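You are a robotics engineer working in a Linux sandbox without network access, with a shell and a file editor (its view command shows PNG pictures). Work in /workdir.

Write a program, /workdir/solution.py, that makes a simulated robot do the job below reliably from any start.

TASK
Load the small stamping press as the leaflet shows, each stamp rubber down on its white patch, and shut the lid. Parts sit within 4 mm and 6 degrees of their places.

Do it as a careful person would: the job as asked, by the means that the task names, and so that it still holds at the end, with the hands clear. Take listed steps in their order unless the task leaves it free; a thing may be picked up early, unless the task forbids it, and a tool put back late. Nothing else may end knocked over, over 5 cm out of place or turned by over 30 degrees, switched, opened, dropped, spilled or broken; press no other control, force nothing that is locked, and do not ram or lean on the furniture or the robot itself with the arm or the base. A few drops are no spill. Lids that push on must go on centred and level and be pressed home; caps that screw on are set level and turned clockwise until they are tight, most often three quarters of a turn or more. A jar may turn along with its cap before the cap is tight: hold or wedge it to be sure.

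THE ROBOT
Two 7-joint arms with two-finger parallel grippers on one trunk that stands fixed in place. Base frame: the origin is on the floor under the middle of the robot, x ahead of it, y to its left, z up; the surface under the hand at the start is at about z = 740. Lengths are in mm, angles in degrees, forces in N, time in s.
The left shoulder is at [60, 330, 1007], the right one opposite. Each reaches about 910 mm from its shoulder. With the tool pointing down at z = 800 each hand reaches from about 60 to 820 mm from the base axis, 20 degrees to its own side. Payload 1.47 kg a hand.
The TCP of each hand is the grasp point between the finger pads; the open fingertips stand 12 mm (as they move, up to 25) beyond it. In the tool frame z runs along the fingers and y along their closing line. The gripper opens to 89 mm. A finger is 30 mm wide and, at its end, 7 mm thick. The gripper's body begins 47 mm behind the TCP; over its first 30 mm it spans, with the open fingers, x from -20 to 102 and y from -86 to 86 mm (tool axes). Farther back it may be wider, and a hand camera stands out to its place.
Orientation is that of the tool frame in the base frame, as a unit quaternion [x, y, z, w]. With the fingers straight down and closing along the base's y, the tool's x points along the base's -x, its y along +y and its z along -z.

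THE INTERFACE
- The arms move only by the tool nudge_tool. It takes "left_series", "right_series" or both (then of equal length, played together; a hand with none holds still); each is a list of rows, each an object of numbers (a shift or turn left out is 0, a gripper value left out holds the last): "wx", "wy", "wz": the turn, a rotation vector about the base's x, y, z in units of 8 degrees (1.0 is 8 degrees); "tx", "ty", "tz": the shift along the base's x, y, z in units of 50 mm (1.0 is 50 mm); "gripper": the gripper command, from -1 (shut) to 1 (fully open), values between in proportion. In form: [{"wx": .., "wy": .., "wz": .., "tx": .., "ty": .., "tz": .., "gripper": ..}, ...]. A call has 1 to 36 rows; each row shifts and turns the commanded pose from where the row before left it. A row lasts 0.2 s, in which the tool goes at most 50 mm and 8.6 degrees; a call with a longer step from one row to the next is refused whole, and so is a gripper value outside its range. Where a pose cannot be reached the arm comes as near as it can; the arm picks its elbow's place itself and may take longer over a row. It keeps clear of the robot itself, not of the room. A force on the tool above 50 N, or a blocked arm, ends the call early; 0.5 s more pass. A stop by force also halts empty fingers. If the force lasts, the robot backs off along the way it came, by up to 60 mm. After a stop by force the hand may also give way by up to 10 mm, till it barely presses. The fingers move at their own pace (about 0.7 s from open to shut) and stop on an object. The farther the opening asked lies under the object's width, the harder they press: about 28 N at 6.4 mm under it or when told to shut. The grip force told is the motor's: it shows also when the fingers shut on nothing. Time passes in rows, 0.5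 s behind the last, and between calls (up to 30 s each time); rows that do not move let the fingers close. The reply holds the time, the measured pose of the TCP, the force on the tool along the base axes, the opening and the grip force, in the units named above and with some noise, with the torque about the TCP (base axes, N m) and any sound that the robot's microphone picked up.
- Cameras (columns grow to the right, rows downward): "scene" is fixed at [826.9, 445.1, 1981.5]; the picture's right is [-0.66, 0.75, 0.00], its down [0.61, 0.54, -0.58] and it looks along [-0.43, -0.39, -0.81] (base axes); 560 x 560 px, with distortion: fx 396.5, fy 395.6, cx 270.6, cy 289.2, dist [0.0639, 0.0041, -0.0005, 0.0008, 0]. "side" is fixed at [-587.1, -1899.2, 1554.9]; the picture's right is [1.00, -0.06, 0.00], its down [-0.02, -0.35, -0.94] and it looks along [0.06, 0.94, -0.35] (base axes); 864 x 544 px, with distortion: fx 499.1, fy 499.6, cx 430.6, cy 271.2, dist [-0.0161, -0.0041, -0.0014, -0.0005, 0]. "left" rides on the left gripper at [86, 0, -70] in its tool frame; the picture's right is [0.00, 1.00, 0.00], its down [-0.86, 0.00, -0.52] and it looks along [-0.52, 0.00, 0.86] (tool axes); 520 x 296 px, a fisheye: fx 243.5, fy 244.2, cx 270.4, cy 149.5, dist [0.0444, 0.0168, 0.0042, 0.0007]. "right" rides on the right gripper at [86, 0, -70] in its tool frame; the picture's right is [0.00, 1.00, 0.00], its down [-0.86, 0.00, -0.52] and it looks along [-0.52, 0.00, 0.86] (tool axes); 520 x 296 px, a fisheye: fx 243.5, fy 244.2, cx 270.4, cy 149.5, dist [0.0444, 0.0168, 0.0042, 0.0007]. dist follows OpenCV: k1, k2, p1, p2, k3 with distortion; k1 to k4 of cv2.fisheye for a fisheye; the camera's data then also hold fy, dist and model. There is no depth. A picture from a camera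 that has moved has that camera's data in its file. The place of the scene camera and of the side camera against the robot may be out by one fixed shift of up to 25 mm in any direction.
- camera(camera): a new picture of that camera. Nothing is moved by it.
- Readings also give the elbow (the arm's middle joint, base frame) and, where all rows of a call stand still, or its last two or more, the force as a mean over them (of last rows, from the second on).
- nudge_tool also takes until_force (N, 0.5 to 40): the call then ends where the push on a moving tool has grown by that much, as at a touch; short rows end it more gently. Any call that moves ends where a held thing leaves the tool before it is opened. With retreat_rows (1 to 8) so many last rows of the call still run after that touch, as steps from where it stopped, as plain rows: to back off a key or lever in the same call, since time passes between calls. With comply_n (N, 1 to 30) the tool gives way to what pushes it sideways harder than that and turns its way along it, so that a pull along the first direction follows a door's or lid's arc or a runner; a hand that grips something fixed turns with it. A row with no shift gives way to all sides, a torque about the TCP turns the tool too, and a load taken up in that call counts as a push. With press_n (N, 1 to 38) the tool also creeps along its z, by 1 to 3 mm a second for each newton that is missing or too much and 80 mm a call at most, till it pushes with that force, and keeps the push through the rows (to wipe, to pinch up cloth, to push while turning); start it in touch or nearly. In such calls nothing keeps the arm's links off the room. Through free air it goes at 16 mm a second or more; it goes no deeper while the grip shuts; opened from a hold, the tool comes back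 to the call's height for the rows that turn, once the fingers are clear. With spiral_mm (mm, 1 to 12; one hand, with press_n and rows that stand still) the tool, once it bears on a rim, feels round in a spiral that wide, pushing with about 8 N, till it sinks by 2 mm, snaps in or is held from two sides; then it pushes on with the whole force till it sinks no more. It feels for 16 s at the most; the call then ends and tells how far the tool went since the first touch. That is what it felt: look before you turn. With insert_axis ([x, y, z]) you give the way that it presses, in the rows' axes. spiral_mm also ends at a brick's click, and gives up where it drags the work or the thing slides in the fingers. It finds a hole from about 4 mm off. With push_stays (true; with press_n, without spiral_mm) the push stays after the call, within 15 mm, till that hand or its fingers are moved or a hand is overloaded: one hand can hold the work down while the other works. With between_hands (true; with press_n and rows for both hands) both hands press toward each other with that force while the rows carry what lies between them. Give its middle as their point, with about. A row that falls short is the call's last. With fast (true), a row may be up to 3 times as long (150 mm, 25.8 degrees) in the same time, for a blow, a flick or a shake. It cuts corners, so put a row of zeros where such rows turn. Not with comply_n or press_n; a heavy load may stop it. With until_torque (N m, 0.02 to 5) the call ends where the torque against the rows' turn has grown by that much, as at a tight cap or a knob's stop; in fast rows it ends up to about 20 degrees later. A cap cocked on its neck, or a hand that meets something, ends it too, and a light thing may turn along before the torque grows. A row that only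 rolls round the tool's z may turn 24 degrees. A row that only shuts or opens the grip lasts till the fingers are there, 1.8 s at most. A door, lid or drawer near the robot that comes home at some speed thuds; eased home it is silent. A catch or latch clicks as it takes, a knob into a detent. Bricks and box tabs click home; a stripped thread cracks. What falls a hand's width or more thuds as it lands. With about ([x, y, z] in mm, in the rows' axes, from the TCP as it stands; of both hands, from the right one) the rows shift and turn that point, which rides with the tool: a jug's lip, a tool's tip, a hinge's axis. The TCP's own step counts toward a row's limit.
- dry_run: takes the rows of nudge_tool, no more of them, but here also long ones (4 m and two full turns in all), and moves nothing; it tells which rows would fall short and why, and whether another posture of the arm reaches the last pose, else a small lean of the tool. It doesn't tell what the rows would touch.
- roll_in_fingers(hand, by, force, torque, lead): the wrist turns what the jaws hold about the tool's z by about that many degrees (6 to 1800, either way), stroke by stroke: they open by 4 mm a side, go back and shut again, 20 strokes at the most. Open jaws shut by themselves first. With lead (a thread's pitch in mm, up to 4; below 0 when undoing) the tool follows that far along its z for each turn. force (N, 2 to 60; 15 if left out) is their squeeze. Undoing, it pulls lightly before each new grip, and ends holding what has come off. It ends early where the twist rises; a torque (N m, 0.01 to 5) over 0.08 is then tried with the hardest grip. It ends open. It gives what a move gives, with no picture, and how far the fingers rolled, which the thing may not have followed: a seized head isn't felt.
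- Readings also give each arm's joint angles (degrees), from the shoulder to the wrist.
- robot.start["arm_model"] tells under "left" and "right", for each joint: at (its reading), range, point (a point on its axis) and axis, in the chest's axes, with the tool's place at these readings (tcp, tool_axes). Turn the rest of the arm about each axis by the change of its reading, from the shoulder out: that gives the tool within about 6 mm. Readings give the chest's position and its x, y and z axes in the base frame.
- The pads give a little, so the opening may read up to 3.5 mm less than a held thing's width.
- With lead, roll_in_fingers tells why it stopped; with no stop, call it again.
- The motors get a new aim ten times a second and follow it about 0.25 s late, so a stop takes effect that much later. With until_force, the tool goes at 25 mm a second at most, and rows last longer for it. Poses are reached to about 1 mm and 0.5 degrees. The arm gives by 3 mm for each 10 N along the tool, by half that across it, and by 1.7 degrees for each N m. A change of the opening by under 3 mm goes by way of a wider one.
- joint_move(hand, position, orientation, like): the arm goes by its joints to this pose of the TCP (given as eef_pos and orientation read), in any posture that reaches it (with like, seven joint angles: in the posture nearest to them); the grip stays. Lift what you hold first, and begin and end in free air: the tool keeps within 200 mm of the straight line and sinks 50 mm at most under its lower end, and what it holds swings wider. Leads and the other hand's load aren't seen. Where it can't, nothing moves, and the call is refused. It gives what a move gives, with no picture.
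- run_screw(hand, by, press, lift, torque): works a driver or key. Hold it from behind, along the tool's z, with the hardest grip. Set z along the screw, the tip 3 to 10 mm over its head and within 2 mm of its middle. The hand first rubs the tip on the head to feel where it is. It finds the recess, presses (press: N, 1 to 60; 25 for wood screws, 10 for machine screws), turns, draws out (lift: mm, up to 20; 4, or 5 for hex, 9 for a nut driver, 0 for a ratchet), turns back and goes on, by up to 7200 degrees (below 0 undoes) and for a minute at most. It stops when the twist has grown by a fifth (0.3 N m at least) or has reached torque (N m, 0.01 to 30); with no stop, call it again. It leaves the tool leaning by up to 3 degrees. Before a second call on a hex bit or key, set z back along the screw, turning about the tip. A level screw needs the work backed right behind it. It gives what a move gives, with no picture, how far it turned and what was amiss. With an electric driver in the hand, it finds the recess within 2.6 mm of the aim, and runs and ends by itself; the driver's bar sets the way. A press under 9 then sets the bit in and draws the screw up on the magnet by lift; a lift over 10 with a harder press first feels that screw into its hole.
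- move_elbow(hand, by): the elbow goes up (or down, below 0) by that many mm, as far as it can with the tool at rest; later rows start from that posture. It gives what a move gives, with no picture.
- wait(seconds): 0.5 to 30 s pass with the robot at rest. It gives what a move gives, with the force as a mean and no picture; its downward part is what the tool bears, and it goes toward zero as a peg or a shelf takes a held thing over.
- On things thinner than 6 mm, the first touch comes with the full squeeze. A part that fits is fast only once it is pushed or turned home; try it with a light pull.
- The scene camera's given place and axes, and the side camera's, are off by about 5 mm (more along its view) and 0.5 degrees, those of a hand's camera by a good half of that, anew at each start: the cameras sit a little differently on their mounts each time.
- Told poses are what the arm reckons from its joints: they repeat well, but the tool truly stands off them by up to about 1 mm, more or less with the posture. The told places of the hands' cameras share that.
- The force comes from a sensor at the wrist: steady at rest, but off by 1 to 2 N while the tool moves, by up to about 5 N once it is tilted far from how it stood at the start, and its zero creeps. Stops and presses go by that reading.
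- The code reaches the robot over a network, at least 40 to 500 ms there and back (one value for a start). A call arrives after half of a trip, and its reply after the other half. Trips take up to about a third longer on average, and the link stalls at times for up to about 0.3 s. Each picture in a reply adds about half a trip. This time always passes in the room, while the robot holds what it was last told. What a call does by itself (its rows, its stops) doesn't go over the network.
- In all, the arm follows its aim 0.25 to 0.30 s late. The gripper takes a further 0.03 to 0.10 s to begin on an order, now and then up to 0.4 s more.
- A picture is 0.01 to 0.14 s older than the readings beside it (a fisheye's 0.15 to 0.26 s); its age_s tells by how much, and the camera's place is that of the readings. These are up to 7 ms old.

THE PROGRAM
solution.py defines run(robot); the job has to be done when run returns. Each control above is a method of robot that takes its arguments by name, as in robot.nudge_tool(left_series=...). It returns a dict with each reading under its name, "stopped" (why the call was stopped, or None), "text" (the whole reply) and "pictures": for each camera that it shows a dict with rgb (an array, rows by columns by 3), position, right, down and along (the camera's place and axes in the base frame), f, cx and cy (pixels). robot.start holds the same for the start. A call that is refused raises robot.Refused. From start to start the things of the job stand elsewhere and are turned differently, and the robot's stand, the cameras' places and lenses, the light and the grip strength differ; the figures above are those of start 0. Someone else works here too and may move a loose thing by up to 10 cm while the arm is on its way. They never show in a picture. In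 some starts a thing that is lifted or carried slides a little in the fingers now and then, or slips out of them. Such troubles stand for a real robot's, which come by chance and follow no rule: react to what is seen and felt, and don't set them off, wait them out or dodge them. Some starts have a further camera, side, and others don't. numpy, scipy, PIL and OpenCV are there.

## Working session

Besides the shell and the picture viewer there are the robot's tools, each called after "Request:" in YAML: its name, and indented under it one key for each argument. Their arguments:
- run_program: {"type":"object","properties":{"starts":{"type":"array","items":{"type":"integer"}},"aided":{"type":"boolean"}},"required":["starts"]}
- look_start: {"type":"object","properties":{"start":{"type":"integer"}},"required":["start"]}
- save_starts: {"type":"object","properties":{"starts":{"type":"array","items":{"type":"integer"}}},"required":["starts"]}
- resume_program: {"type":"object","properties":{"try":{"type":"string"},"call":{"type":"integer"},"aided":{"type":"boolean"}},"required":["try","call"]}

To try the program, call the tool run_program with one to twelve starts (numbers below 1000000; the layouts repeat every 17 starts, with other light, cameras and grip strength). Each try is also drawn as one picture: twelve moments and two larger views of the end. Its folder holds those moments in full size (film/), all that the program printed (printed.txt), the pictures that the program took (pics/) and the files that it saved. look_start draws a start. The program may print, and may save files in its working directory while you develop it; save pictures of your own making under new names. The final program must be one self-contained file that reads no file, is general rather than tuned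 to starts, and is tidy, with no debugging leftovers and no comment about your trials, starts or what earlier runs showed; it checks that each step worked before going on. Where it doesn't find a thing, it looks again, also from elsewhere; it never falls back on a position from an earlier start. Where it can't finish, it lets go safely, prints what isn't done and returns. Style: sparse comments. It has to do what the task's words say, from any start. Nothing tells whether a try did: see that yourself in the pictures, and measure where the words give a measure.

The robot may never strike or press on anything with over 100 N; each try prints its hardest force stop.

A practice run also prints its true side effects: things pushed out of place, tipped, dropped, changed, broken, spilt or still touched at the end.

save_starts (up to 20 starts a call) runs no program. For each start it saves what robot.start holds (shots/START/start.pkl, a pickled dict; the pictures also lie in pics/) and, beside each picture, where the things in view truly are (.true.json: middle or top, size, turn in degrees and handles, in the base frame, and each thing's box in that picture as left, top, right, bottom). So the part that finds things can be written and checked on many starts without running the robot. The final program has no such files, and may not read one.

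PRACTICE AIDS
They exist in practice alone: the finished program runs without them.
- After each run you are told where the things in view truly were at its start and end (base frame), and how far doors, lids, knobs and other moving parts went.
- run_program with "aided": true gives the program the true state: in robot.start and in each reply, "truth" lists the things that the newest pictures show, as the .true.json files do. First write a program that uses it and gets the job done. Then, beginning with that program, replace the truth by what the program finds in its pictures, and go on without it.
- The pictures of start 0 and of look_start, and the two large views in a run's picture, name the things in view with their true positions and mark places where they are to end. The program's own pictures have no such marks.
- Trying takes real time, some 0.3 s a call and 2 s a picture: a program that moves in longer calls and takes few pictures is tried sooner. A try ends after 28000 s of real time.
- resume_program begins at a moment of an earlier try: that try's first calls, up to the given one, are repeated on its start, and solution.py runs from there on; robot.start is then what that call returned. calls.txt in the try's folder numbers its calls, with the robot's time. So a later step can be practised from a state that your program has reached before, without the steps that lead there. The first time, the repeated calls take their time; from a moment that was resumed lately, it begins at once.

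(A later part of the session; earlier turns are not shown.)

Request:
run_program:
  starts: [39,48,35,38,45,47,50,34]
  aided: true

```text
start 39: the program ran to its end; ended at 1238 s after 824 calls; force stops 0; side effects: none; picture: runs/028_start39/film.png
truly, at the start (base frame, mm): small stamping press middle [678.0, -73.0, 749.0], turned -90.0 degrees; daisy rubber stamp middle [745.0, 262.0, 752.0], turned 90.0 degrees; butterfly rubber stamp middle [745.0, 198.0, 752.0], turned 90.0 degrees; star rubber stamp middle [746.0, 134.0, 752.0], turned 90.0 degrees; leaf rubber stamp middle [678.0, 270.0, 752.0], turned 90.0 degrees; heart rubber stamp middle [677.0, 222.0, 752.0], turned 90.0 degrees; greeting rubber stamp middle [678.0, 148.0, 752.0], turned 90.0 degrees; teal magnet middle [707.0, 355.0, 744.0], turned -148.0 degrees; teal magnet middle [523.0, 306.0, 744.0], turned -122.0 degrees; teal magnet middle [800.0, 170.0, 746.0], turned -96.0 degrees; teal magnet middle [552.0, 90.0, 751.0], turned 95.0 degrees; lilac card panel middle [639.0, -412.0, 803.0], turned -78.0 degrees; magnetic grid sheet middle [648.0, -451.0, 820.0], turned -78.0 degrees; thick foam pad middle [657.0, -490.0, 820.0], turned 102.0 degrees; stamp board middle [660.0, 200.0, 744.0], turned -90.0 degrees; small press lid middle [678.0, -262.0, 760.0], turned to 178.0 degrees (shut 0.0, open 178.0)
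truly, at the end (base frame, mm): small stamping press middle [678.0, -73.0, 749.0], turned -90.0 degrees; daisy rubber stamp middle [701.0, -31.0, 754.0], turned 90.0 degrees; butterfly rubber stamp middle [715.0, -82.0, 754.0], turned 76.0 degrees; star rubber stamp middle [666.0, -83.0, 754.0], turned 91.0 degrees; leaf rubber stamp middle [643.0, -18.0, 754.0], turned 110.0 degrees; heart rubber stamp middle [643.0, -50.0, 754.0], turned 90.0 degrees; greeting rubber stamp middle [602.0, -54.0, 754.0], turned 90.0 degrees; teal magnet middle [748.0, -26.0, 753.0], turned -90.0 degrees; teal magnet middle [746.0, -82.0, 754.0], turned 91.0 degrees; teal magnet middle [614.0, -116.0, 753.0], turned -179.0 degrees; teal magnet middle [703.0, -116.0, 754.0], turned 180.0 degrees; lilac card panel middle [660.0, -53.0, 750.0], turned -90.0 degrees; magnetic grid sheet middle [678.0, -70.0, 749.0], turned -90.0 degrees; thick foam pad middle [678.0, -70.0, 746.0], turned -90.0 degrees; small press lid middle [678.0, -68.0, 761.0], turned to -0.2 degrees (shut 0.0, open 178.0); press leaflet middle [905.0, -85.0, 873.0], turned -90.0 degrees
truly, parts that move: small press lid turns from 0 (shut) to 178 (open) degrees: 178 at the start, -0.2 to 178 on the way, -0.2 at the end
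The press is loaded and shut.
fo0.5 gr0.5 li1.3 te1.9 te2.5/t5 te3.0/t5 te1.7 st0.7 bu1.5 da1.8 gr0.7 le1.5 he1.1 lid[-0.2] 478miss 1083lost 1086miss

start 48: the program ran to its end; ended at 1294 s after 789 calls; force stops 0; side effects: none; picture: runs/028_start48/film.png
truly, at the start (base frame, mm): small stamping press middle [517.0, -57.0, 749.0], turned 106.0 degrees; daisy rubber stamp middle [695.0, 362.0, 752.0], turned 90.0 degrees; butterfly rubber stamp middle [695.0, 298.0, 752.0], turned 90.0 degrees; star rubber stamp middle [696.0, 234.0, 752.0], turned 90.0 degrees; leaf rubber stamp middle [628.0, 370.0, 752.0], turned 90.0 degrees; heart rubber stamp middle [627.0, 322.0, 752.0], turned 90.0 degrees; greeting rubber stamp middle [628.0, 248.0, 752.0], turned 90.0 degrees; teal magnet middle [432.0, 222.0, 744.0], turned 162.0 degrees; teal magnet middle [757.0, 316.0, 744.0], turned -126.0 degrees; teal magnet middle [552.0, 287.0, 752.0], turned -168.0 degrees; teal magnet middle [489.0, 284.0, 752.0], turned 50.0 degrees; lilac card panel middle [579.0, -277.0, 803.0], turned -90.0 degrees; magnetic grid sheet middle [578.0, -317.0, 820.0], turned -90.0 degrees; thick foam pad middle [578.0, -357.0, 820.0], turned 90.0 degrees; stamp board middle [610.0, 300.0, 744.0], turned -90.0 degrees; sheet holder middle [578.0, -317.0, 756.0], turned -90.0 degrees
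truly, at the end (base frame, mm): small stamping press middle [516.0, -57.0, 749.0], turned 106.0 degrees; daisy rubber stamp middle [505.0, -106.0, 754.0], turned -165.0 degrees; butterfly rubber stamp middle [478.0, -60.0, 754.0], turned -90.0 degrees; star rubber stamp middle [527.0, -44.0, 754.0], turned 142.0 degrees; leaf rubber stamp middle [564.0, -102.0, 754.0], turned 126.0 degrees; heart rubber stamp middle [555.0, -69.0, 754.0], turned -74.0 degrees; greeting rubber stamp middle [594.0, -56.0, 754.0], turned -75.0 degrees; teal magnet middle [565.0, 0.0, 753.0], turned -164.0 degrees; teal magnet middle [480.0, -23.0, 753.0], turned -164.0 degrees; teal magnet middle [447.0, -68.0, 753.0], turned 105.0 degrees; teal magnet middle [462.0, -121.0, 753.0], turned 105.0 degrees; lilac card panel middle [539.0, -72.0, 750.0], turned 106.0 degrees; magnetic grid sheet middle [517.0, -60.0, 749.0], turned 106.0 degrees; thick foam pad middle [517.0, -59.0, 746.0], turned 106.0 degrees; small press lid middle [517.0, -61.0, 761.0], turned to -0.2 degrees (shut 0.0, open 178.0); sheet holder middle [578.0, -317.0, 756.0], turned -90.0 degrees
truly, parts that move: small press lid turns from 0 (shut) to 178 (open) degrees: 178 at the start, -0.2 to 178 on the way, -0.2 at the end
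The press is loaded and shut.
fo1.4 gr0.4 li1.0 te0.3 te0.6 te1.5 te1.0 st1.3 bu0.9 da1.4 gr0.9 le0.9 he0.6 lid[-0.2] 426miss 648miss

start 35: the program ran to its end; ended at 704 s after 405 calls; force stops 0; side effects: none; picture: runs/028_start35/film.png
truly, at the start (base frame, mm): small stamping press middle [651.0, 10.0, 749.0], turned 151.0 degrees; daisy rubber stamp middle [745.0, 362.0, 752.0], turned 90.0 degrees; butterfly rubber stamp middle [745.0, 298.0, 752.0], turned 90.0 degrees; star rubber stamp middle [747.0, 234.0, 752.0], turned 90.0 degrees; leaf rubber stamp middle [678.0, 370.0, 752.0], turned 90.0 degrees; heart rubber stamp middle [678.0, 322.0, 752.0], turned 90.0 degrees; greeting rubber stamp middle [678.0, 248.0, 752.0], turned 90.0 degrees; teal magnet middle [695.0, 438.0, 744.0], turned -176.0 degrees; teal magnet middle [804.0, 289.0, 744.0], turned 93.0 degrees; teal magnet middle [511.0, 317.0, 744.0], turned 170.0 degrees; teal magnet middle [562.0, 440.0, 744.0], turned -29.0 degrees; lilac card panel middle [636.0, -300.0, 803.0], turned -86.0 degrees; magnetic grid sheet middle [639.0, -340.0, 820.0], turned -86.0 degrees; thick foam pad middle [641.0, -380.0, 820.0], turned 94.0 degrees; small press lid middle [486.0, 103.0, 760.0], turned to 178.0 degrees (shut 0.0, open 178.0); stamp board middle [660.0, 300.0, 744.0], turned -90.0 degrees
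truly, at the end (base frame, mm): small stamping press middle [651.0, 10.0, 749.0], turned 151.0 degrees; daisy rubber stamp middle [745.0, 362.0, 752.0], turned 90.0 degrees; butterfly rubber stamp middle [745.0, 298.0, 752.0], turned 90.0 degrees; star rubber stamp middle [747.0, 234.0, 752.0], turned 90.0 degrees; leaf rubber stamp middle [678.0, 370.0, 752.0], turned 90.0 degrees; heart rubber stamp middle [678.0, 322.0, 752.0], turned 90.0 degrees; greeting rubber stamp middle [678.0, 248.0, 752.0], turned 90.0 degrees; teal magnet middle [695.0, 438.0, 744.0], turned -176.0 degrees; teal magnet middle [804.0, 289.0, 744.0], turned 93.0 degrees; teal magnet middle [511.0, 317.0, 744.0], turned 170.0 degrees; teal magnet middle [562.0, 440.0, 744.0], turned -29.0 degrees; lilac card panel middle [636.0, -300.0, 803.0], turned -83.0 degrees; magnetic grid sheet middle [656.0, 9.0, 754.0], turned 151.0 degrees; thick foam pad middle [653.0, 8.0, 746.0], turned 151.0 degrees; small press lid middle [486.0, 103.0, 760.0], turned to 178.0 degrees (shut 0.0, open 178.0); press leaflet middle [905.0, 15.0, 873.0], turned -90.0 degrees
truly, parts that move: small press lid turns from 0 (shut) to 178 (open) degrees: 178 at the start, 178 to 178 on the way, 178 at the end
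Not done: grid sheet, card, magnets, stamps, shutting the lid (the grid sheet does not lie flat in the well).
fo1.1 gr5.4/t3 li322.6/y126/t90 te390.3/y-58 te377.5/y19 te323.7/y-71 te258.6/y32 st230.2/y-25 bu338.5/y134 da400.1/y-16 gr182.4/y119 le222.3/y-81/t0 he292.9/y119 lid[178.0] 258slid

start 38: the program ran to its end; ended at 87 s after 54 calls; force stops 0; side effects: none; picture: runs/028_start38/film.png
truly, at the start (base frame, mm): small stamping press middle [579.0, -95.0, 749.0], turned 160.0 degrees; daisy rubber stamp middle [745.0, 262.0, 752.0], turned 90.0 degrees; butterfly rubber stamp middle [745.0, 198.0, 752.0], turned 90.0 degrees; star rubber stamp middle [746.0, 134.0, 752.0], turned 90.0 degrees; leaf rubber stamp middle [678.0, 270.0, 752.0], turned 90.0 degrees; heart rubber stamp middle [677.0, 222.0, 752.0], turned 90.0 degrees; greeting rubber stamp middle [678.0, 148.0, 752.0], turned 90.0 degrees; teal magnet middle [490.0, 216.0, 744.0], turned -36.0 degrees; teal magnet middle [818.0, 175.0, 744.0], turned -98.0 degrees; teal magnet middle [596.0, 347.0, 744.0], turned -79.0 degrees; teal magnet middle [520.0, 339.0, 744.0], turned -15.0 degrees; lilac card panel middle [698.0, -392.0, 803.0], turned -96.0 degrees; magnetic grid sheet middle [693.0, -432.0, 820.0], turned -96.0 degrees; thick foam pad middle [689.0, -472.0, 820.0], turned 84.0 degrees; small press lid middle [400.0, -31.0, 760.0], turned to 178.0 degrees (shut 0.0, open 178.0); stamp board middle [660.0, 200.0, 744.0], turned -90.0 degrees
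truly, at the end (base frame, mm): small stamping press middle [579.0, -95.0, 749.0], turned 160.0 degrees; daisy rubber stamp middle [745.0, 262.0, 752.0], turned 90.0 degrees; butterfly rubber stamp middle [745.0, 198.0, 752.0], turned 90.0 degrees; star rubber stamp middle [746.0, 134.0, 752.0], turned 90.0 degrees; leaf rubber stamp middle [678.0, 270.0, 752.0], turned 90.0 degrees; heart rubber stamp middle [677.0, 222.0, 752.0], turned 90.0 degrees; greeting rubber stamp middle [678.0, 148.0, 752.0], turned 90.0 degrees; teal magnet middle [490.0, 216.0, 744.0], turned -36.0 degrees; teal magnet middle [818.0, 175.0, 744.0], turned -98.0 degrees; teal magnet middle [596.0, 347.0, 744.0], turned -79.0 degrees; teal magnet middle [520.0, 339.0, 744.0], turned -15.0 degrees; lilac card panel middle [698.0, -392.0, 803.0], turned -96.0 degrees; magnetic grid sheet middle [693.0, -432.0, 820.0], turned -96.0 degrees; thick foam pad middle [689.0, -472.0, 820.0], turned 84.0 degrees; small press lid middle [400.0, -31.0, 760.0], turned to 178.0 degrees (shut 0.0, open 178.0); press leaflet middle [911.0, -90.0, 873.0], turned -88.0 degrees
truly, parts that move: small press lid turns from 0 (shut) to 178 (open) degrees: 178 at the start, 178 to 178 on the way, 178 at the end
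Not done: foam pad, grid sheet, card, magnets, stamps, shutting the lid (the right camera gets no steady view of the press).
fo397.6/y-76 gr360.7/y-76/t90 li324.7/y104/t90 te407.3/y-16 te378.1/y-16 te325.1/y74 te248.3/y74 st274.2/y-34 bu374.9/y125 da416.6/y20 gr186.1/y110 le292.5/y-88/t0 he299.5/y110 lid[178.0]

start 45: the program ran to its end; ended at 67 s after 38 calls; force stops 0; side effects: none; picture: runs/028_start45/film.png
truly, at the start (base frame, mm): small stamping press middle [587.0, -175.0, 749.0], turned 165.0 degrees; daisy rubber stamp middle [695.0, 312.0, 752.0], turned 90.0 degrees; butterfly rubber stamp middle [695.0, 248.0, 752.0], turned 90.0 degrees; star rubber stamp middle [696.0, 184.0, 752.0], turned 90.0 degrees; leaf rubber stamp middle [628.0, 320.0, 752.0], turned 90.0 degrees; heart rubber stamp middle [627.0, 272.0, 752.0], turned 90.0 degrees; greeting rubber stamp middle [628.0, 198.0, 752.0], turned 90.0 degrees; teal magnet middle [493.0, 320.0, 752.0], turned 131.0 degrees; teal magnet middle [452.0, 63.0, 744.0], turned 148.0 degrees; teal magnet middle [643.0, 127.0, 748.0], turned 57.0 degrees; teal magnet middle [766.0, 303.0, 744.0], turned -90.0 degrees; lilac card panel middle [616.0, -370.0, 803.0], turned -98.0 degrees; magnetic grid sheet middle [610.0, -410.0, 820.0], turned -98.0 degrees; thick foam pad middle [605.0, -449.0, 820.0], turned 82.0 degrees; stamp board middle [610.0, 250.0, 744.0], turned -90.0 degrees; small press lid middle [404.0, -126.0, 760.0], turned to 178.0 degrees (shut 0.0, open 178.0)
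truly, at the end (base frame, mm): small stamping press middle [587.0, -175.0, 749.0], turned 165.0 degrees; daisy rubber stamp middle [695.0, 312.0, 752.0], turned 90.0 degrees; butterfly rubber stamp middle [695.0, 248.0, 752.0], turned 90.0 degrees; star rubber stamp middle [696.0, 184.0, 752.0], turned 90.0 degrees; leaf rubber stamp middle [628.0, 320.0, 752.0], turned 90.0 degrees; heart rubber stamp middle [627.0, 272.0, 752.0], turned 90.0 degrees; greeting rubber stamp middle [628.0, 198.0, 752.0], turned 90.0 degrees; teal magnet middle [493.0, 320.0, 752.0], turned 131.0 degrees; teal magnet middle [452.0, 63.0, 744.0], turned 148.0 degrees; teal magnet middle [643.0, 127.0, 748.0], turned 57.0 degrees; teal magnet middle [766.0, 303.0, 744.0], turned -90.0 degrees; lilac card panel middle [616.0, -370.0, 803.0], turned -98.0 degrees; magnetic grid sheet middle [610.0, -410.0, 820.0], turned -98.0 degrees; thick foam pad middle [605.0, -449.0, 820.0], turned 82.0 degrees; small press lid middle [404.0, -126.0, 760.0], turned to 178.0 degrees (shut 0.0, open 178.0); press leaflet middle [855.0, -13.0, 873.0], turned -91.0 degrees
truly, parts that move: small press lid turns from 0 (shut) to 178 (open) degrees: 178 at the start, 178 to 178 on the way, 178 at the end
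Not done: foam pad, grid sheet, card, magnets, stamps, shutting the lid (the left camera gets no steady view of the press).
fo283.3/y-82 gr245.4/y-82/t90 li213.1/y98/t90 te356.3/y-16 te321.4/y-16 te267.5/y74 te200.7/y74 st362.7/y34 bu473.7/y121 da527.5/y16 gr305.0/y106 le277.1/y85/t0 he420.3/y106 lid[178.0]

start 47: the program ran to its end; ended at 1295 s after 758 calls; force stops 0; side effects: none; picture: runs/028_start47/film.png
truly, at the start (base frame, mm): small stamping press middle [589.0, -37.0, 749.0], turned 122.0 degrees; daisy rubber stamp middle [695.0, 362.0, 752.0], turned 90.0 degrees; butterfly rubber stamp middle [695.0, 298.0, 752.0], turned 90.0 degrees; star rubber stamp middle [696.0, 234.0, 752.0], turned 90.0 degrees; leaf rubber stamp middle [628.0, 370.0, 752.0], turned 90.0 degrees; heart rubber stamp middle [627.0, 322.0, 752.0], turned 90.0 degrees; greeting rubber stamp middle [628.0, 248.0, 752.0], turned 90.0 degrees; teal magnet middle [706.0, 423.0, 746.0], turned -171.0 degrees; teal magnet middle [385.0, 242.0, 744.0], turned -19.0 degrees; teal magnet middle [475.0, 304.0, 744.0], turned -86.0 degrees; teal magnet middle [606.0, 445.0, 744.0], turned 50.0 degrees; lilac card panel middle [646.0, -293.0, 803.0], turned -102.0 degrees; magnetic grid sheet middle [637.0, -332.0, 820.0], turned -102.0 degrees; thick foam pad middle [629.0, -372.0, 820.0], turned 78.0 degrees; stamp board middle [610.0, 300.0, 744.0], turned -90.0 degrees; small press lid middle [488.0, 124.0, 760.0], turned to 178.0 degrees (shut 0.0, open 178.0)
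truly, at the end (base frame, mm): small stamping press middle [588.0, -37.0, 749.0], turned 122.0 degrees; daisy rubber stamp middle [590.0, -88.0, 754.0], turned -58.0 degrees; butterfly rubber stamp middle [551.0, -50.0, 754.0], turned -73.0 degrees; star rubber stamp middle [593.0, -22.0, 754.0], turned -58.0 degrees; leaf rubber stamp middle [646.0, -69.0, 754.0], turned -38.0 degrees; heart rubber stamp middle [628.0, -38.0, 754.0], turned -58.0 degrees; greeting rubber stamp middle [662.0, -13.0, 754.0], turned -58.0 degrees; teal magnet middle [618.0, 31.0, 753.0], turned -148.0 degrees; teal magnet middle [542.0, -16.0, 753.0], turned 32.0 degrees; teal magnet middle [524.0, -67.0, 754.0], turned -58.0 degrees; teal magnet middle [554.0, -114.0, 754.0], turned 122.0 degrees; lilac card panel middle [614.0, -46.0, 750.0], turned 122.0 degrees; magnetic grid sheet middle [589.0, -41.0, 749.0], turned 122.0 degrees; thick foam pad middle [589.0, -39.0, 746.0], turned 122.0 degrees; small press lid middle [590.0, -41.0, 761.0], turned to -0.2 degrees (shut 0.0, open 178.0); press leaflet middle [852.0, 1.0, 873.0], turned -89.0 degrees
truly, parts that move: small press lid turns from 0 (shut) to 178 (open) degrees: 178 at the start, -0.2 to 178 on the way, -0.2 at the end
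The press is loaded and shut.
fo1.3 gr1.3 li0.7 te0.9/t5 te1.6/t5 te1.2 te1.7 st0.7 bu1.2 da1.4 gr1.0 le1.9 he1.0 lid[-0.2] 579miss 600miss 640lost 644miss

start 50: the program ran to its end; ended at 1413 s after 774 calls; force stops 0; side effects: none; picture: runs/028_start50/film.png
truly, at the start (base frame, mm): small stamping press middle [448.0, -65.0, 749.0], turned 74.0 degrees; daisy rubber stamp middle [695.0, 312.0, 752.0], turned 90.0 degrees; butterfly rubber stamp middle [695.0, 248.0, 752.0], turned 90.0 degrees; star rubber stamp middle [696.0, 184.0, 752.0], turned 90.0 degrees; leaf rubber stamp middle [628.0, 320.0, 752.0], turned 90.0 degrees; heart rubber stamp middle [627.0, 272.0, 752.0], turned 90.0 degrees; greeting rubber stamp middle [628.0, 198.0, 752.0], turned 90.0 degrees; teal magnet middle [594.0, 246.0, 752.0], turned -94.0 degrees; teal magnet middle [645.0, -36.0, 744.0], turned -112.0 degrees; teal magnet middle [539.0, 395.0, 744.0], turned -12.0 degrees; teal magnet middle [637.0, 137.0, 749.0], turned -156.0 degrees; lilac card panel middle [620.0, -346.0, 803.0], turned -95.0 degrees; magnetic grid sheet middle [617.0, -386.0, 820.0], turned -95.0 degrees; thick foam pad middle [613.0, -426.0, 820.0], turned 85.0 degrees; small press lid middle [499.0, 117.0, 760.0], turned to 178.0 degrees (shut 0.0, open 178.0); stamp board middle [610.0, 250.0, 744.0], turned -90.0 degrees
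truly, at the end (base frame, mm): small stamping press middle [447.0, -64.0, 749.0], turned 74.0 degrees; daisy rubber stamp middle [412.0, -100.0, 754.0], turned 165.0 degrees; butterfly rubber stamp middle [415.0, -46.0, 754.0], turned -120.0 degrees; star rubber stamp middle [465.0, -59.0, 754.0], turned 110.0 degrees; leaf rubber stamp middle [464.0, -129.0, 754.0], turned 94.0 degrees; heart rubber stamp middle [475.0, -94.0, 754.0], turned -105.0 degrees; greeting rubber stamp middle [515.0, -103.0, 754.0], turned -105.0 degrees; teal magnet middle [367.0, -91.0, 753.0], turned -106.0 degrees; teal magnet middle [433.0, -16.0, 753.0], turned 164.0 degrees; teal magnet middle [382.0, -39.0, 753.0], turned 75.0 degrees; teal magnet middle [519.0, -41.0, 753.0], turned -15.0 degrees; lilac card panel middle [459.0, -90.0, 750.0], turned 74.0 degrees; magnetic grid sheet middle [445.0, -68.0, 749.0], turned 74.0 degrees; thick foam pad middle [446.0, -67.0, 746.0], turned 74.0 degrees; small press lid middle [446.0, -69.0, 761.0], turned to -0.2 degrees (shut 0.0, open 178.0); stamp board middle [610.0, 250.0, 744.0], turned -90.0 degrees
truly, parts that move: small press lid turns from 0 (shut) to 178 (open) degrees: 178 at the start, -0.2 to 178 on the way, -0.2 at the end
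The press is loaded and shut.
fo0.4 gr1.2 li0.7 te0.8 te1.1 te1.1 te0.3 st3.2 bu1.8 da1.0 gr0.4 le1.3 he1.4 lid[-0.2] 1264miss

start 34: the program ran to its end; ended at 1298 s after 865 calls; force stops 0; side effects: none; picture: runs/028_start34/film.png
truly, at the start (base frame, mm): small stamping press middle [484.0, 15.0, 749.0], turned 122.0 degrees; daisy rubber stamp middle [695.0, 362.0, 752.0], turned 90.0 degrees; butterfly rubber stamp middle [695.0, 298.0, 752.0], turned 90.0 degrees; star rubber stamp middle [697.0, 234.0, 752.0], turned 90.0 degrees; leaf rubber stamp middle [628.0, 370.0, 752.0], turned 90.0 degrees; heart rubber stamp middle [628.0, 322.0, 752.0], turned 90.0 degrees; greeting rubber stamp middle [628.0, 248.0, 752.0], turned 90.0 degrees; teal magnet middle [599.0, 461.0, 744.0], turned -16.0 degrees; teal magnet middle [710.0, 146.0, 744.0], turned -157.0 degrees; teal magnet middle [531.0, 409.0, 751.0], turned 55.0 degrees; teal magnet middle [775.0, 287.0, 744.0], turned -21.0 degrees; lilac card panel middle [618.0, -277.0, 803.0], turned -98.0 degrees; magnetic grid sheet middle [613.0, -316.0, 820.0], turned -98.0 degrees; thick foam pad middle [608.0, -356.0, 820.0], turned 82.0 degrees; small press lid middle [384.0, 176.0, 760.0], turned to 178.0 degrees (shut 0.0, open 178.0); sheet holder middle [613.0, -316.0, 756.0], turned -98.0 degrees
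truly, at the end (base frame, mm): small stamping press middle [471.0, 7.0, 749.0], turned 122.0 degrees; daisy rubber stamp middle [473.0, -43.0, 754.0], turned -57.0 degrees; butterfly rubber stamp middle [434.0, -7.0, 754.0], turned -72.0 degrees; star rubber stamp middle [476.0, 21.0, 754.0], turned -57.0 degrees; leaf rubber stamp middle [529.0, -23.0, 754.0], turned -37.0 degrees; heart rubber stamp middle [511.0, 7.0, 754.0], turned -57.0 degrees; greeting rubber stamp middle [545.0, 31.0, 754.0], turned -57.0 degrees; teal magnet middle [499.0, 76.0, 753.0], turned 33.0 degrees; teal magnet middle [406.0, -25.0, 753.0], turned -57.0 degrees; teal magnet middle [425.0, 28.0, 753.0], turned 33.0 degrees; teal magnet middle [437.0, -70.0, 753.0], turned -57.0 degrees; lilac card panel middle [497.0, -2.0, 750.0], turned 122.0 degrees; magnetic grid sheet middle [473.0, 5.0, 749.0], turned 122.0 degrees; thick foam pad middle [473.0, 4.0, 746.0], turned 122.0 degrees; small press lid middle [474.0, 3.0, 761.0], turned to -0.2 degrees (shut 0.0, open 178.0); stamp board middle [610.0, 300.0, 744.0], turned -90.0 degrees
truly, parts that move: small press lid turns from 0 (shut) to 178 (open) degrees: 178 at the start, -0.2 to 178 on the way, -0.2 at the end
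The press is loaded and shut.
fo0.1 gr1.0 li0.8 te0.9 te3.1 te1.1 te3.3 st1.3 bu1.5 da0.6 gr1.0 le0.9 he1.2 lid[-0.2] 290slid 482miss 503miss
```

```bash
cd /workdir; ls; ls runs | tail -20; wc -l dev/p*.py; cat mk.sh
```

```text
dev
mk.sh
pics
runs
shots
show_truth.py
solution.py
start0
v
021_start17
022_start36
022_start39
022_start41
022_start44
022_start48
022_start49
023_start41
024_start41
025_start41
026_start41
027_start41
028_start34
028_start35
028_start38
028_start39
028_start45
028_start47
028_start48
028_start50
  428 dev/p1.py
  250 dev/p2.py
   42 dev/p2a.py
  209 dev/p2c.py
   45 dev/p2d.py
  136 dev/p2e.py
  364 dev/p3.py
  115 dev/p3b.py
  398 dev/p3c.py
 1987 total
cd /workdir; cat dev/p1.py dev/p2a.py dev/p2.py dev/p2c.py dev/p2d.py dev/p2e.py dev/p3*.py "$@" > solution.py; python3 -m pyflakes solution.py 2>/dev/null | head; python3 -c "import ast;ast.parse(open('solution.py').read())"
```

```bash
cd /workdir; cat dev/p1.py
```

```text
"""Loads the small stamping press as its leaflet shows and shuts the lid.

Lengths are in mm and angles in degrees. The press frame has its origin in the middle of the well,
x toward the hinge and the red dot at (-x, -y); heights are always those of the base frame.
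"""
import itertools
from contextlib import contextmanager, suppress
from dataclasses import dataclass
from functools import cache, cached_property

import cv2
import numpy as np
from scipy import ndimage
from scipy.optimize import least_squares
from scipy.spatial import ConvexHull
from scipy.spatial.transform import Rotation

X, Y, Z = np.eye(3)
DOWN = np.diag([-1.0, 1.0, -1.0])
TABLE = 740.0
CAMERA_AT, WRIST = np.array([86.0, 0.0, -70.0]), np.array([0.0, 0.0, -247.0])


class Trouble(Exception):
    """A step that could not be carried out."""


class Miss(Trouble):
    """A try that failed and may be repeated after a new look."""


# ---------------------------------------------------------------- geometry

def vec(*values):
    return np.array(values, float)


def unit(v):
    return np.asarray(v, float) / np.linalg.norm(v)


def rot(axis, degrees):
    return cv2.Rodrigues(np.asarray(axis, float) * np.radians(degrees))[0]


def turn_of(R):
    return np.degrees(Rotation.from_matrix(R).as_rotvec())


def wrap(angle, period=360.0):
    return (angle + period / 2) % period - period / 2


def heading(v):
    return float(np.degrees(np.arctan2(v[1], v[0])))


def cos(degrees):
    return np.cos(np.radians(degrees))


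def sin(degrees):
    return np.sin(np.radians(degrees))


@dataclass
class Pose:
    p: np.ndarray
    R: np.ndarray

    @staticmethod
    def flat(x, y, z=0.0, yaw=0.0):
        return Pose(vec(x, y, z), rot(Z, yaw))

    def __matmul__(self, other):
        if isinstance(other, Pose):
            return Pose(self.p + self.R @ other.p, self.R @ other.R)
        return np.asarray(other, float) @ self.R.T + self.p

    def __add__(self, shift):
        return Pose(self.p + shift, self.R)

    @property
    def inv(self):
        return Pose(-self.R.T @ self.p, self.R.T)

    @property
    def yaw(self):
        return heading(self.R[:, 0])

    def toward(self, other, share):
        turn = turn_of(other.R @ self.R.T)
        return Pose(self.p + share * (other.p - self.p), rot(turn, share) @ self.R)

    def gap(self, other):
        """Horizontal distance and turn about the vertical from here to the other pose."""
        return float(np.linalg.norm((other.p - self.p)[:2])), float(wrap(other.yaw - self.yaw))


@dataclass
class Box:
    pose: Pose
    half: tuple

    def distance(self, points):
        d = np.abs(self.pose.inv @ points) - self.half
        return np.linalg.norm(np.maximum(d, 0), axis=-1) + np.minimum(d.max(-1), 0)

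    def corners(self):
        return self.pose @ (np.array(list(itertools.product((-1, 1), repeat=3))) * self.half)

    @cached_property
    def top(self):
        return self.corners()[:, 2].max()


# ---------------------------------------------------------------- the arms

def tip_reach(opening):
    """How far the fingertips stand beyond the TCP."""
    return float(np.sqrt(55.0 ** 2 - (opening / 2 - 8.5) ** 2) - 29.5)


def hand_spheres(opening):
    knuckle = [(0, s * (44 + 0.38 * opening), -42 - 0.25 * opening, 10) for s in (-1, 1)]
    return np.array(knuckle + [(0, -25, -72, 30), (0, 25, -72, 30), (0, -14, -120, 38), (0, 14, -120, 38),
                               (-42, 0, -100, 24), (0, 0, -175, 46), (0, 0, -235, 50), (88, 0, -82, 22)], float)


def finger_spheres(opening):
    return np.array([(x, s * (opening / 2 + 5), z, 9) for x in (-8, 8) for s in (-1, 1)
                     for z in (-12, tip_reach(opening) - 8)], float)


class Chain:
    """Kinematics of one arm."""

    def __init__(self, model, chest):
        self.at = np.array(model["at"])
        self.range = np.array(model["range"])
        self.points = chest @ np.array(model["point"])
        self.axes = np.array([unit(chest.R @ a) for a in model["axis"]])
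        self.tool = chest @ Pose(np.array(model["tcp"]),
                                 Rotation.from_matrix(np.array(model["tool_axes"]).T).as_matrix())
        self.shoulder = self.points[0]

    def forward(self, q):
        R, t, points, axes = np.eye(3), np.zeros(3), np.empty((7, 3)), np.empty((7, 3))
        for i, turn in enumerate(self.axes * np.radians(q - self.at)[:, None]):
            points[i], axes[i] = R @ self.points[i] + t, R @ self.axes[i]
            R = R @ cv2.Rodrigues(turn)[0]
            t = points[i] - R @ self.points[i]
        return Pose(t, R) @ self.tool, points, axes

    def inverse(self, goal, q, fixed=None):
        q = np.array(q, float)
        for _ in range(30):
            tool, points, axes = self.forward(q)
            error = np.r_[(goal.p - tool.p) / 300, cv2.Rodrigues(goal.R @ tool.R.T)[0].ravel()]
            if np.abs(error).max() < 2e-3:
                return q
            J = np.r_[np.cross(axes, tool.p - points).T / 300, axes.T]
            if fixed is not None:
                J[:, fixed] = 0
            error *= min(1.0, 0.5 / np.linalg.norm(error))
            q += np.degrees(J.T @ np.linalg.solve(J @ J.T + 2e-3 * np.eye(6), error))
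        return None

    def postures(self, goal):
        """Joint angles that reach the goal, the elbow highest first."""
        wrist = goal @ WRIST - self.shoulder
        if np.linalg.norm(wrist) > 725:
            return
        sense = np.sign(self.axes[0, 2])
        q = vec(sense * heading(wrist), np.linalg.norm(wrist) / 7 - 58, 0, 195 - np.linalg.norm(wrist) / 5, 0, 70, 0)
        tool, _, axes = self.forward(q)
        q[6] = turn_of(goal.R @ tool.R.T) @ axes[6]
        middle = self.inverse(goal, q, fixed=2)
        last = {s: q if middle is None else middle for s in (-1, 0, 1)}
        for swivel in (0, 20, -20, 40, -40, 60, -60, 80, -80):
            seed = last[np.sign(swivel)].copy()
            seed[0] -= (swivel - seed[2]) * cos(seed[1])
            seed[2] = swivel
            found = self.inverse(goal, seed, fixed=2)
            if found is not None:
                last[np.sign(swivel)] = found
                yield np.r_[found[:6], wrap(found[6])]

    def slack(self, q):
        """Degrees to the nearest joint limit or to the stretched elbow."""
        return float(min((q - self.range[:, 0]).min(), (self.range[:, 1] - q).min(), q[3] - 32))

    def spheres(self, q, hand):
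        tool, points, _ = self.forward(q)
        upper = [np.r_[points[0] + s * (points[3] - points[0]), 72] for s in (0.3, 0.65, 1.0)]
        fore = [np.r_[points[3] + s * (points[5] - points[3]), 62] for s in (0.25, 0.5, 0.75, 1.0)]
        return np.r_[upper, fore, np.c_[tool @ hand[:, :3], hand[:, 3]]]


class Arm:
    def __init__(self, robot, side, state, room):
        self.robot, self.side, self.state, self.room = robot, side, state, room
        chest = Pose(np.array(state["chest position"]), np.array(state["chest axes"]).T)
        self.chain = Chain(state["arm_model"][side], chest)
        self.aim = self.pose
        self.mount, self.gain = np.zeros(6), np.ones(3)
        self.other = None
        self.settled, self.parked, self.busy, self.loaded = True, False, False, False
        self.rest = Pose(vec(260, 390 if side == "left" else -390, 1080), rot(Z, 180) @ DOWN)
        self.rest_q = next(self.chain.postures(self.rest))

    def _read(self, name):
        return np.array(self.state[f"{self.side}_{name}"], float)

    @property
    def pose(self):
        return Pose(self._read("eef_pos"), Rotation.from_quat(self._read("orientation")).as_matrix())

    @property
    def q(self):
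        return self._read("joint angles")

    @property
    def force(self):
        return self._read("ft_force")

    @property
    def opening(self):
        return float(self._read("opening"))

    def _call(self, control, **arguments):
        reply = getattr(self.robot, control)(**arguments)
        self.state.update(reply)
        return reply

    # planning

    def body(self, q=None):
        return self.chain.spheres(self.q if q is None else q, hand_spheres(self.opening))

    def room_for(self, q, hand, beside):
        """Least distance of the arm from the room and from the spheres beside it."""
        own = self.chain.spheres(q, hand)
        apart = np.linalg.norm(own[:, None, :3] - beside[:, :3], axis=2) - own[:, 3:] - beside[:, 3]
        return min([apart.min() - 10, (own[:, 2] - own[:, 3]).min() - TABLE]
                   + [(box.distance(own[:, :3]) - own[:, 3]).min() for box in self.room.values() if box])

    def plan(self, poses, opening, beside=None):
        """The best first posture for following the poses, as (cost, first joint angles, last ones), or None."""
        if max(np.linalg.norm(pose @ WRIST - self.chain.shoulder) for pose in poses) > 725:
            return None
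        if beside is None:
            beside = self.other.body(None if self.other.busy else self.other.rest_q)
        path = [poses[0]]
        for a, b in zip(poses, poses[1:]):
            n = int(max(np.linalg.norm(b.p - a.p) / 80, np.linalg.norm(turn_of(b.R @ a.R.T)) / 40)) + 1
            path += [a.toward(b, (i + 1) / n) for i in range(n)]
        hand, best = hand_spheres(opening), None
        for box in filter(None, self.room.values()):
            spheres = np.r_[hand, finger_spheres(opening) - (0, 0, 0, 5)] if box.top > TABLE + 40 else hand
            if (box.distance(np.array([pose @ spheres[:, :3] for pose in path])) - spheres[:, 3]).min() < 5:
                return None
        for first in self.chain.postures(poses[0]):
            q, slack, room = first, 90.0, 90.0
            for pose in path:
                q = self.chain.inverse(pose, q)
                if q is None:
                    break
                slack, room = min(slack, self.chain.slack(q)), min(room, self.room_for(q, hand, beside))
                if slack < 4 or room < 5:
                    break
            else:
                cost = abs(first[2]) / 40 + max(0, 22 - slack) / 5 + max(0, 25 - room) / 10
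                if best is None or cost < best[0]:
                    best = cost, first, q
            if best is not None and best[0] <= abs(first[2]) / 40 + 0.5:
                break
        return best

    def _way_is_free(self, way, hand):
        beside, ends = self.other.body(), (way[0], way[-1])
        least = min([15] + [self.room_for(q, hand, beside) - 2 for q in ends])
        for a, b in zip(way, way[1:]):
            floor = min([TABLE + 45] + [(s[:, 2] - s[:, 3]).min() - 2 for s in (self.chain.spheres(q, hand) for q in (a, b))])
            for share in np.linspace(0, 1, int(np.abs(b - a).max() / 6) + 3)[1:]:
                q = a + share * (b - a)
                s = self.chain.spheres(q, hand)
                if (s[:, 2] - s[:, 3]).min() < floor or self.room_for(q, hand, beside) < least:
                    return False
        return True

    def _raised(self, q, rise):
        tool = self.chain.forward(q)[0]
        out = (tool.p - self.chain.shoulder) * (1, 1, 0)
        raised = self.chain.inverse(tool + (Z * rise - unit(out) * 0.6 * rise * (np.linalg.norm(out) > 480)), q)
        return raised if raised is not None and self.chain.slack(raised) > 1 else None

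    def _ways(self, q):
        """Lists of postures to pass through on the way to q, the simplest first."""
        for rises in sorted(itertools.product((0, 50, 120, 200), repeat=2), key=sum):
            vias = [self._raised(end, rise) for end, rise in zip((self.q, q), rises) if rise]
            if all(via is not None for via in vias):
                yield vias
        lifts = [via for via in (self._raised(end, 50) for end in (self.q, q)) if via is not None]
        noise = np.random.default_rng(0)
        for i in range(120):
            via = self.q + noise.uniform(0.2, 0.8) * (q - self.q) + noise.normal(0, 10 + i / 4, 7)
            if self.chain.slack(via) > 8:
                yield [via]
                yield lifts[:1] + [via] + lifts[1:]

    # moving

    def travel(self, goal, q, load=()):
        """Goes through free air to the goal, in the posture q. The load is given as spheres in the tool frame."""
        if goal is not self.rest and not self.other.busy:
            self.other.park()
        hand = np.vstack([hand_spheres(self.opening), finger_spheres(self.opening), *load])
        for vias in self._ways(q):
            if self._way_is_free([self.q] + vias + [q], hand):
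                try:
                    for via in vias:
                        self._joint_move(self.chain.forward(via)[0], via)
                    self._joint_move(goal, q)
                    return
                except self.robot.Refused:
                    continue
        raise Trouble(f"the {self.side} arm finds no free way")

    def park(self):
        if not self.parked:
            self.travel(self.rest, self.rest_q)
            self.parked = True

    def _joint_move(self, goal, q):
        reply = self._call("joint_move", hand=self.side, position=goal.p.tolist(),
                           orientation=Rotation.from_matrix(goal.R).as_quat().tolist(), like=q.tolist())
        self.aim, self.settled, self.parked = self.pose if reply["stopped"] else goal, False, False
        if reply["stopped"]:
            raise Trouble(f"the {self.side} arm was stopped on its way: {reply['stopped']}")

    def reach(self, *choices):
        """Goes to the first of the poses that can be reached and opens the fingers out of the camera's way."""
        for goal in choices:
            plan = self.plan([goal], 89)
            if plan is not None:
                self.travel(goal, plan[1])
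                if self.opening < 85:
                    self.grip(89)
                return True
        return False

    def follow(self, *poses, speed=150.0, guard=None):
        """Moves the tool straight through the poses. Returns why it was stopped, or None."""
        rows = []
        for a, b in zip((self.aim,) + poses, poses):
            shift, turn = b.p - a.p, turn_of(b.R @ a.R.T)
            n = int(max(np.linalg.norm(shift) / (0.2 * speed), np.linalg.norm(turn) / 8)) + 1
            rows += [dict(zip(("tx", "ty", "tz", "wx", "wy", "wz"), (np.r_[shift / 50, turn / 8] / n).tolist()))] * n
        extra = {} if guard is None else {"until_force": guard}
        self.settled = self.parked = False
        for i in range(0, len(rows), 36):
            reply = self._call("nudge_tool", **{f"{self.side}_series": rows[i:i + 36]}, **extra)
            if reply["stopped"]:
                self.aim = self.pose
                return reply["stopped"]
        self.aim = poses[-1] if np.linalg.norm(poses[-1].p - self.pose.p) < 4 else self.pose
        return None

    def trim(self, goal, within=0.5):
        """Takes out what the last move left over."""
        for _ in range(3):
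            now = self.pose
            turn = goal.R @ now.R.T
            if np.linalg.norm(goal.p - now.p) < within and np.linalg.norm(turn_of(turn)) < 0.3:
                break
            self.follow(Pose(self.aim.p + 0.8 * (goal.p - now.p), rot(turn_of(turn), 0.8) @ self.aim.R), speed=30)
            self.aim = goal

    def touch(self, shift, speed=6.0, force=2.0):
        """Feels its way along the shift. Returns how far it got before a touch, or None."""
        start = self.aim
        return (self.pose.p - start.p) @ unit(shift) if self.follow(start + shift, speed=speed, guard=force) else None

    def grip(self, opening):
        self._call("nudge_tool", **{f"{self.side}_series": [{"gripper": float(np.clip(opening / 44.5 - 1, -1, 1))}]})
        return self.opening

    def let_go(self):
        """Sets down whatever is held and rises."""
        if self.loaded:
            self.touch(Z * (TABLE - self.aim.p[2]), speed=25, force=3)
            self.grip(self.opening + 8)
        self.loaded = self.busy = False
        if self.aim.p[2] < TABLE + 150:
            self.follow(self.aim + Z * 60, speed=25, guard=8)

    def look(self):
        if not self.settled:
            self._call("wait", seconds=0.5)
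            self.settled = True
        picture = self._call("camera", camera=self.side)["pictures"][self.side]
        return View(picture, self, self.pose, self.opening)


# ---------------------------------------------------------------- pictures

class View:
    """One picture of a hand camera, placed with the arm's measured camera mount."""

    def __init__(self, picture, arm, tool, opening):
        self.rgb = np.ascontiguousarray(picture["rgb"]).astype(np.float32)
        self.arm, self.tool, self.opening = arm, tool, opening
        axes = np.array([picture["right"], picture["down"], picture["along"]], float).T
        self.told = Pose(tool @ CAMERA_AT, Rotation.from_matrix(axes).as_matrix())
        self.focal = vec(picture["f"], picture.get("fy", picture["f"]))
        self.centre = vec(picture["cx"], picture["cy"])
        self.dist = np.array(picture["dist"], float)

    def camera(self, mount=None):
        mount = self.arm.mount if mount is None else mount
        return self.told @ Pose(mount[:3], rot(mount[3:], 1))

    def project(self, points, mount=None):
        q = self.camera(mount).inv @ points
        r = np.hypot(q[..., 0], q[..., 1]) + 1e-9
        t = np.minimum(np.arctan2(r, q[..., 2]), 1.5)
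        return q[..., :2] * (t * np.polyval(np.r_[self.dist[::-1], 1], t * t) / r)[..., None] * self.focal + self.centre
```

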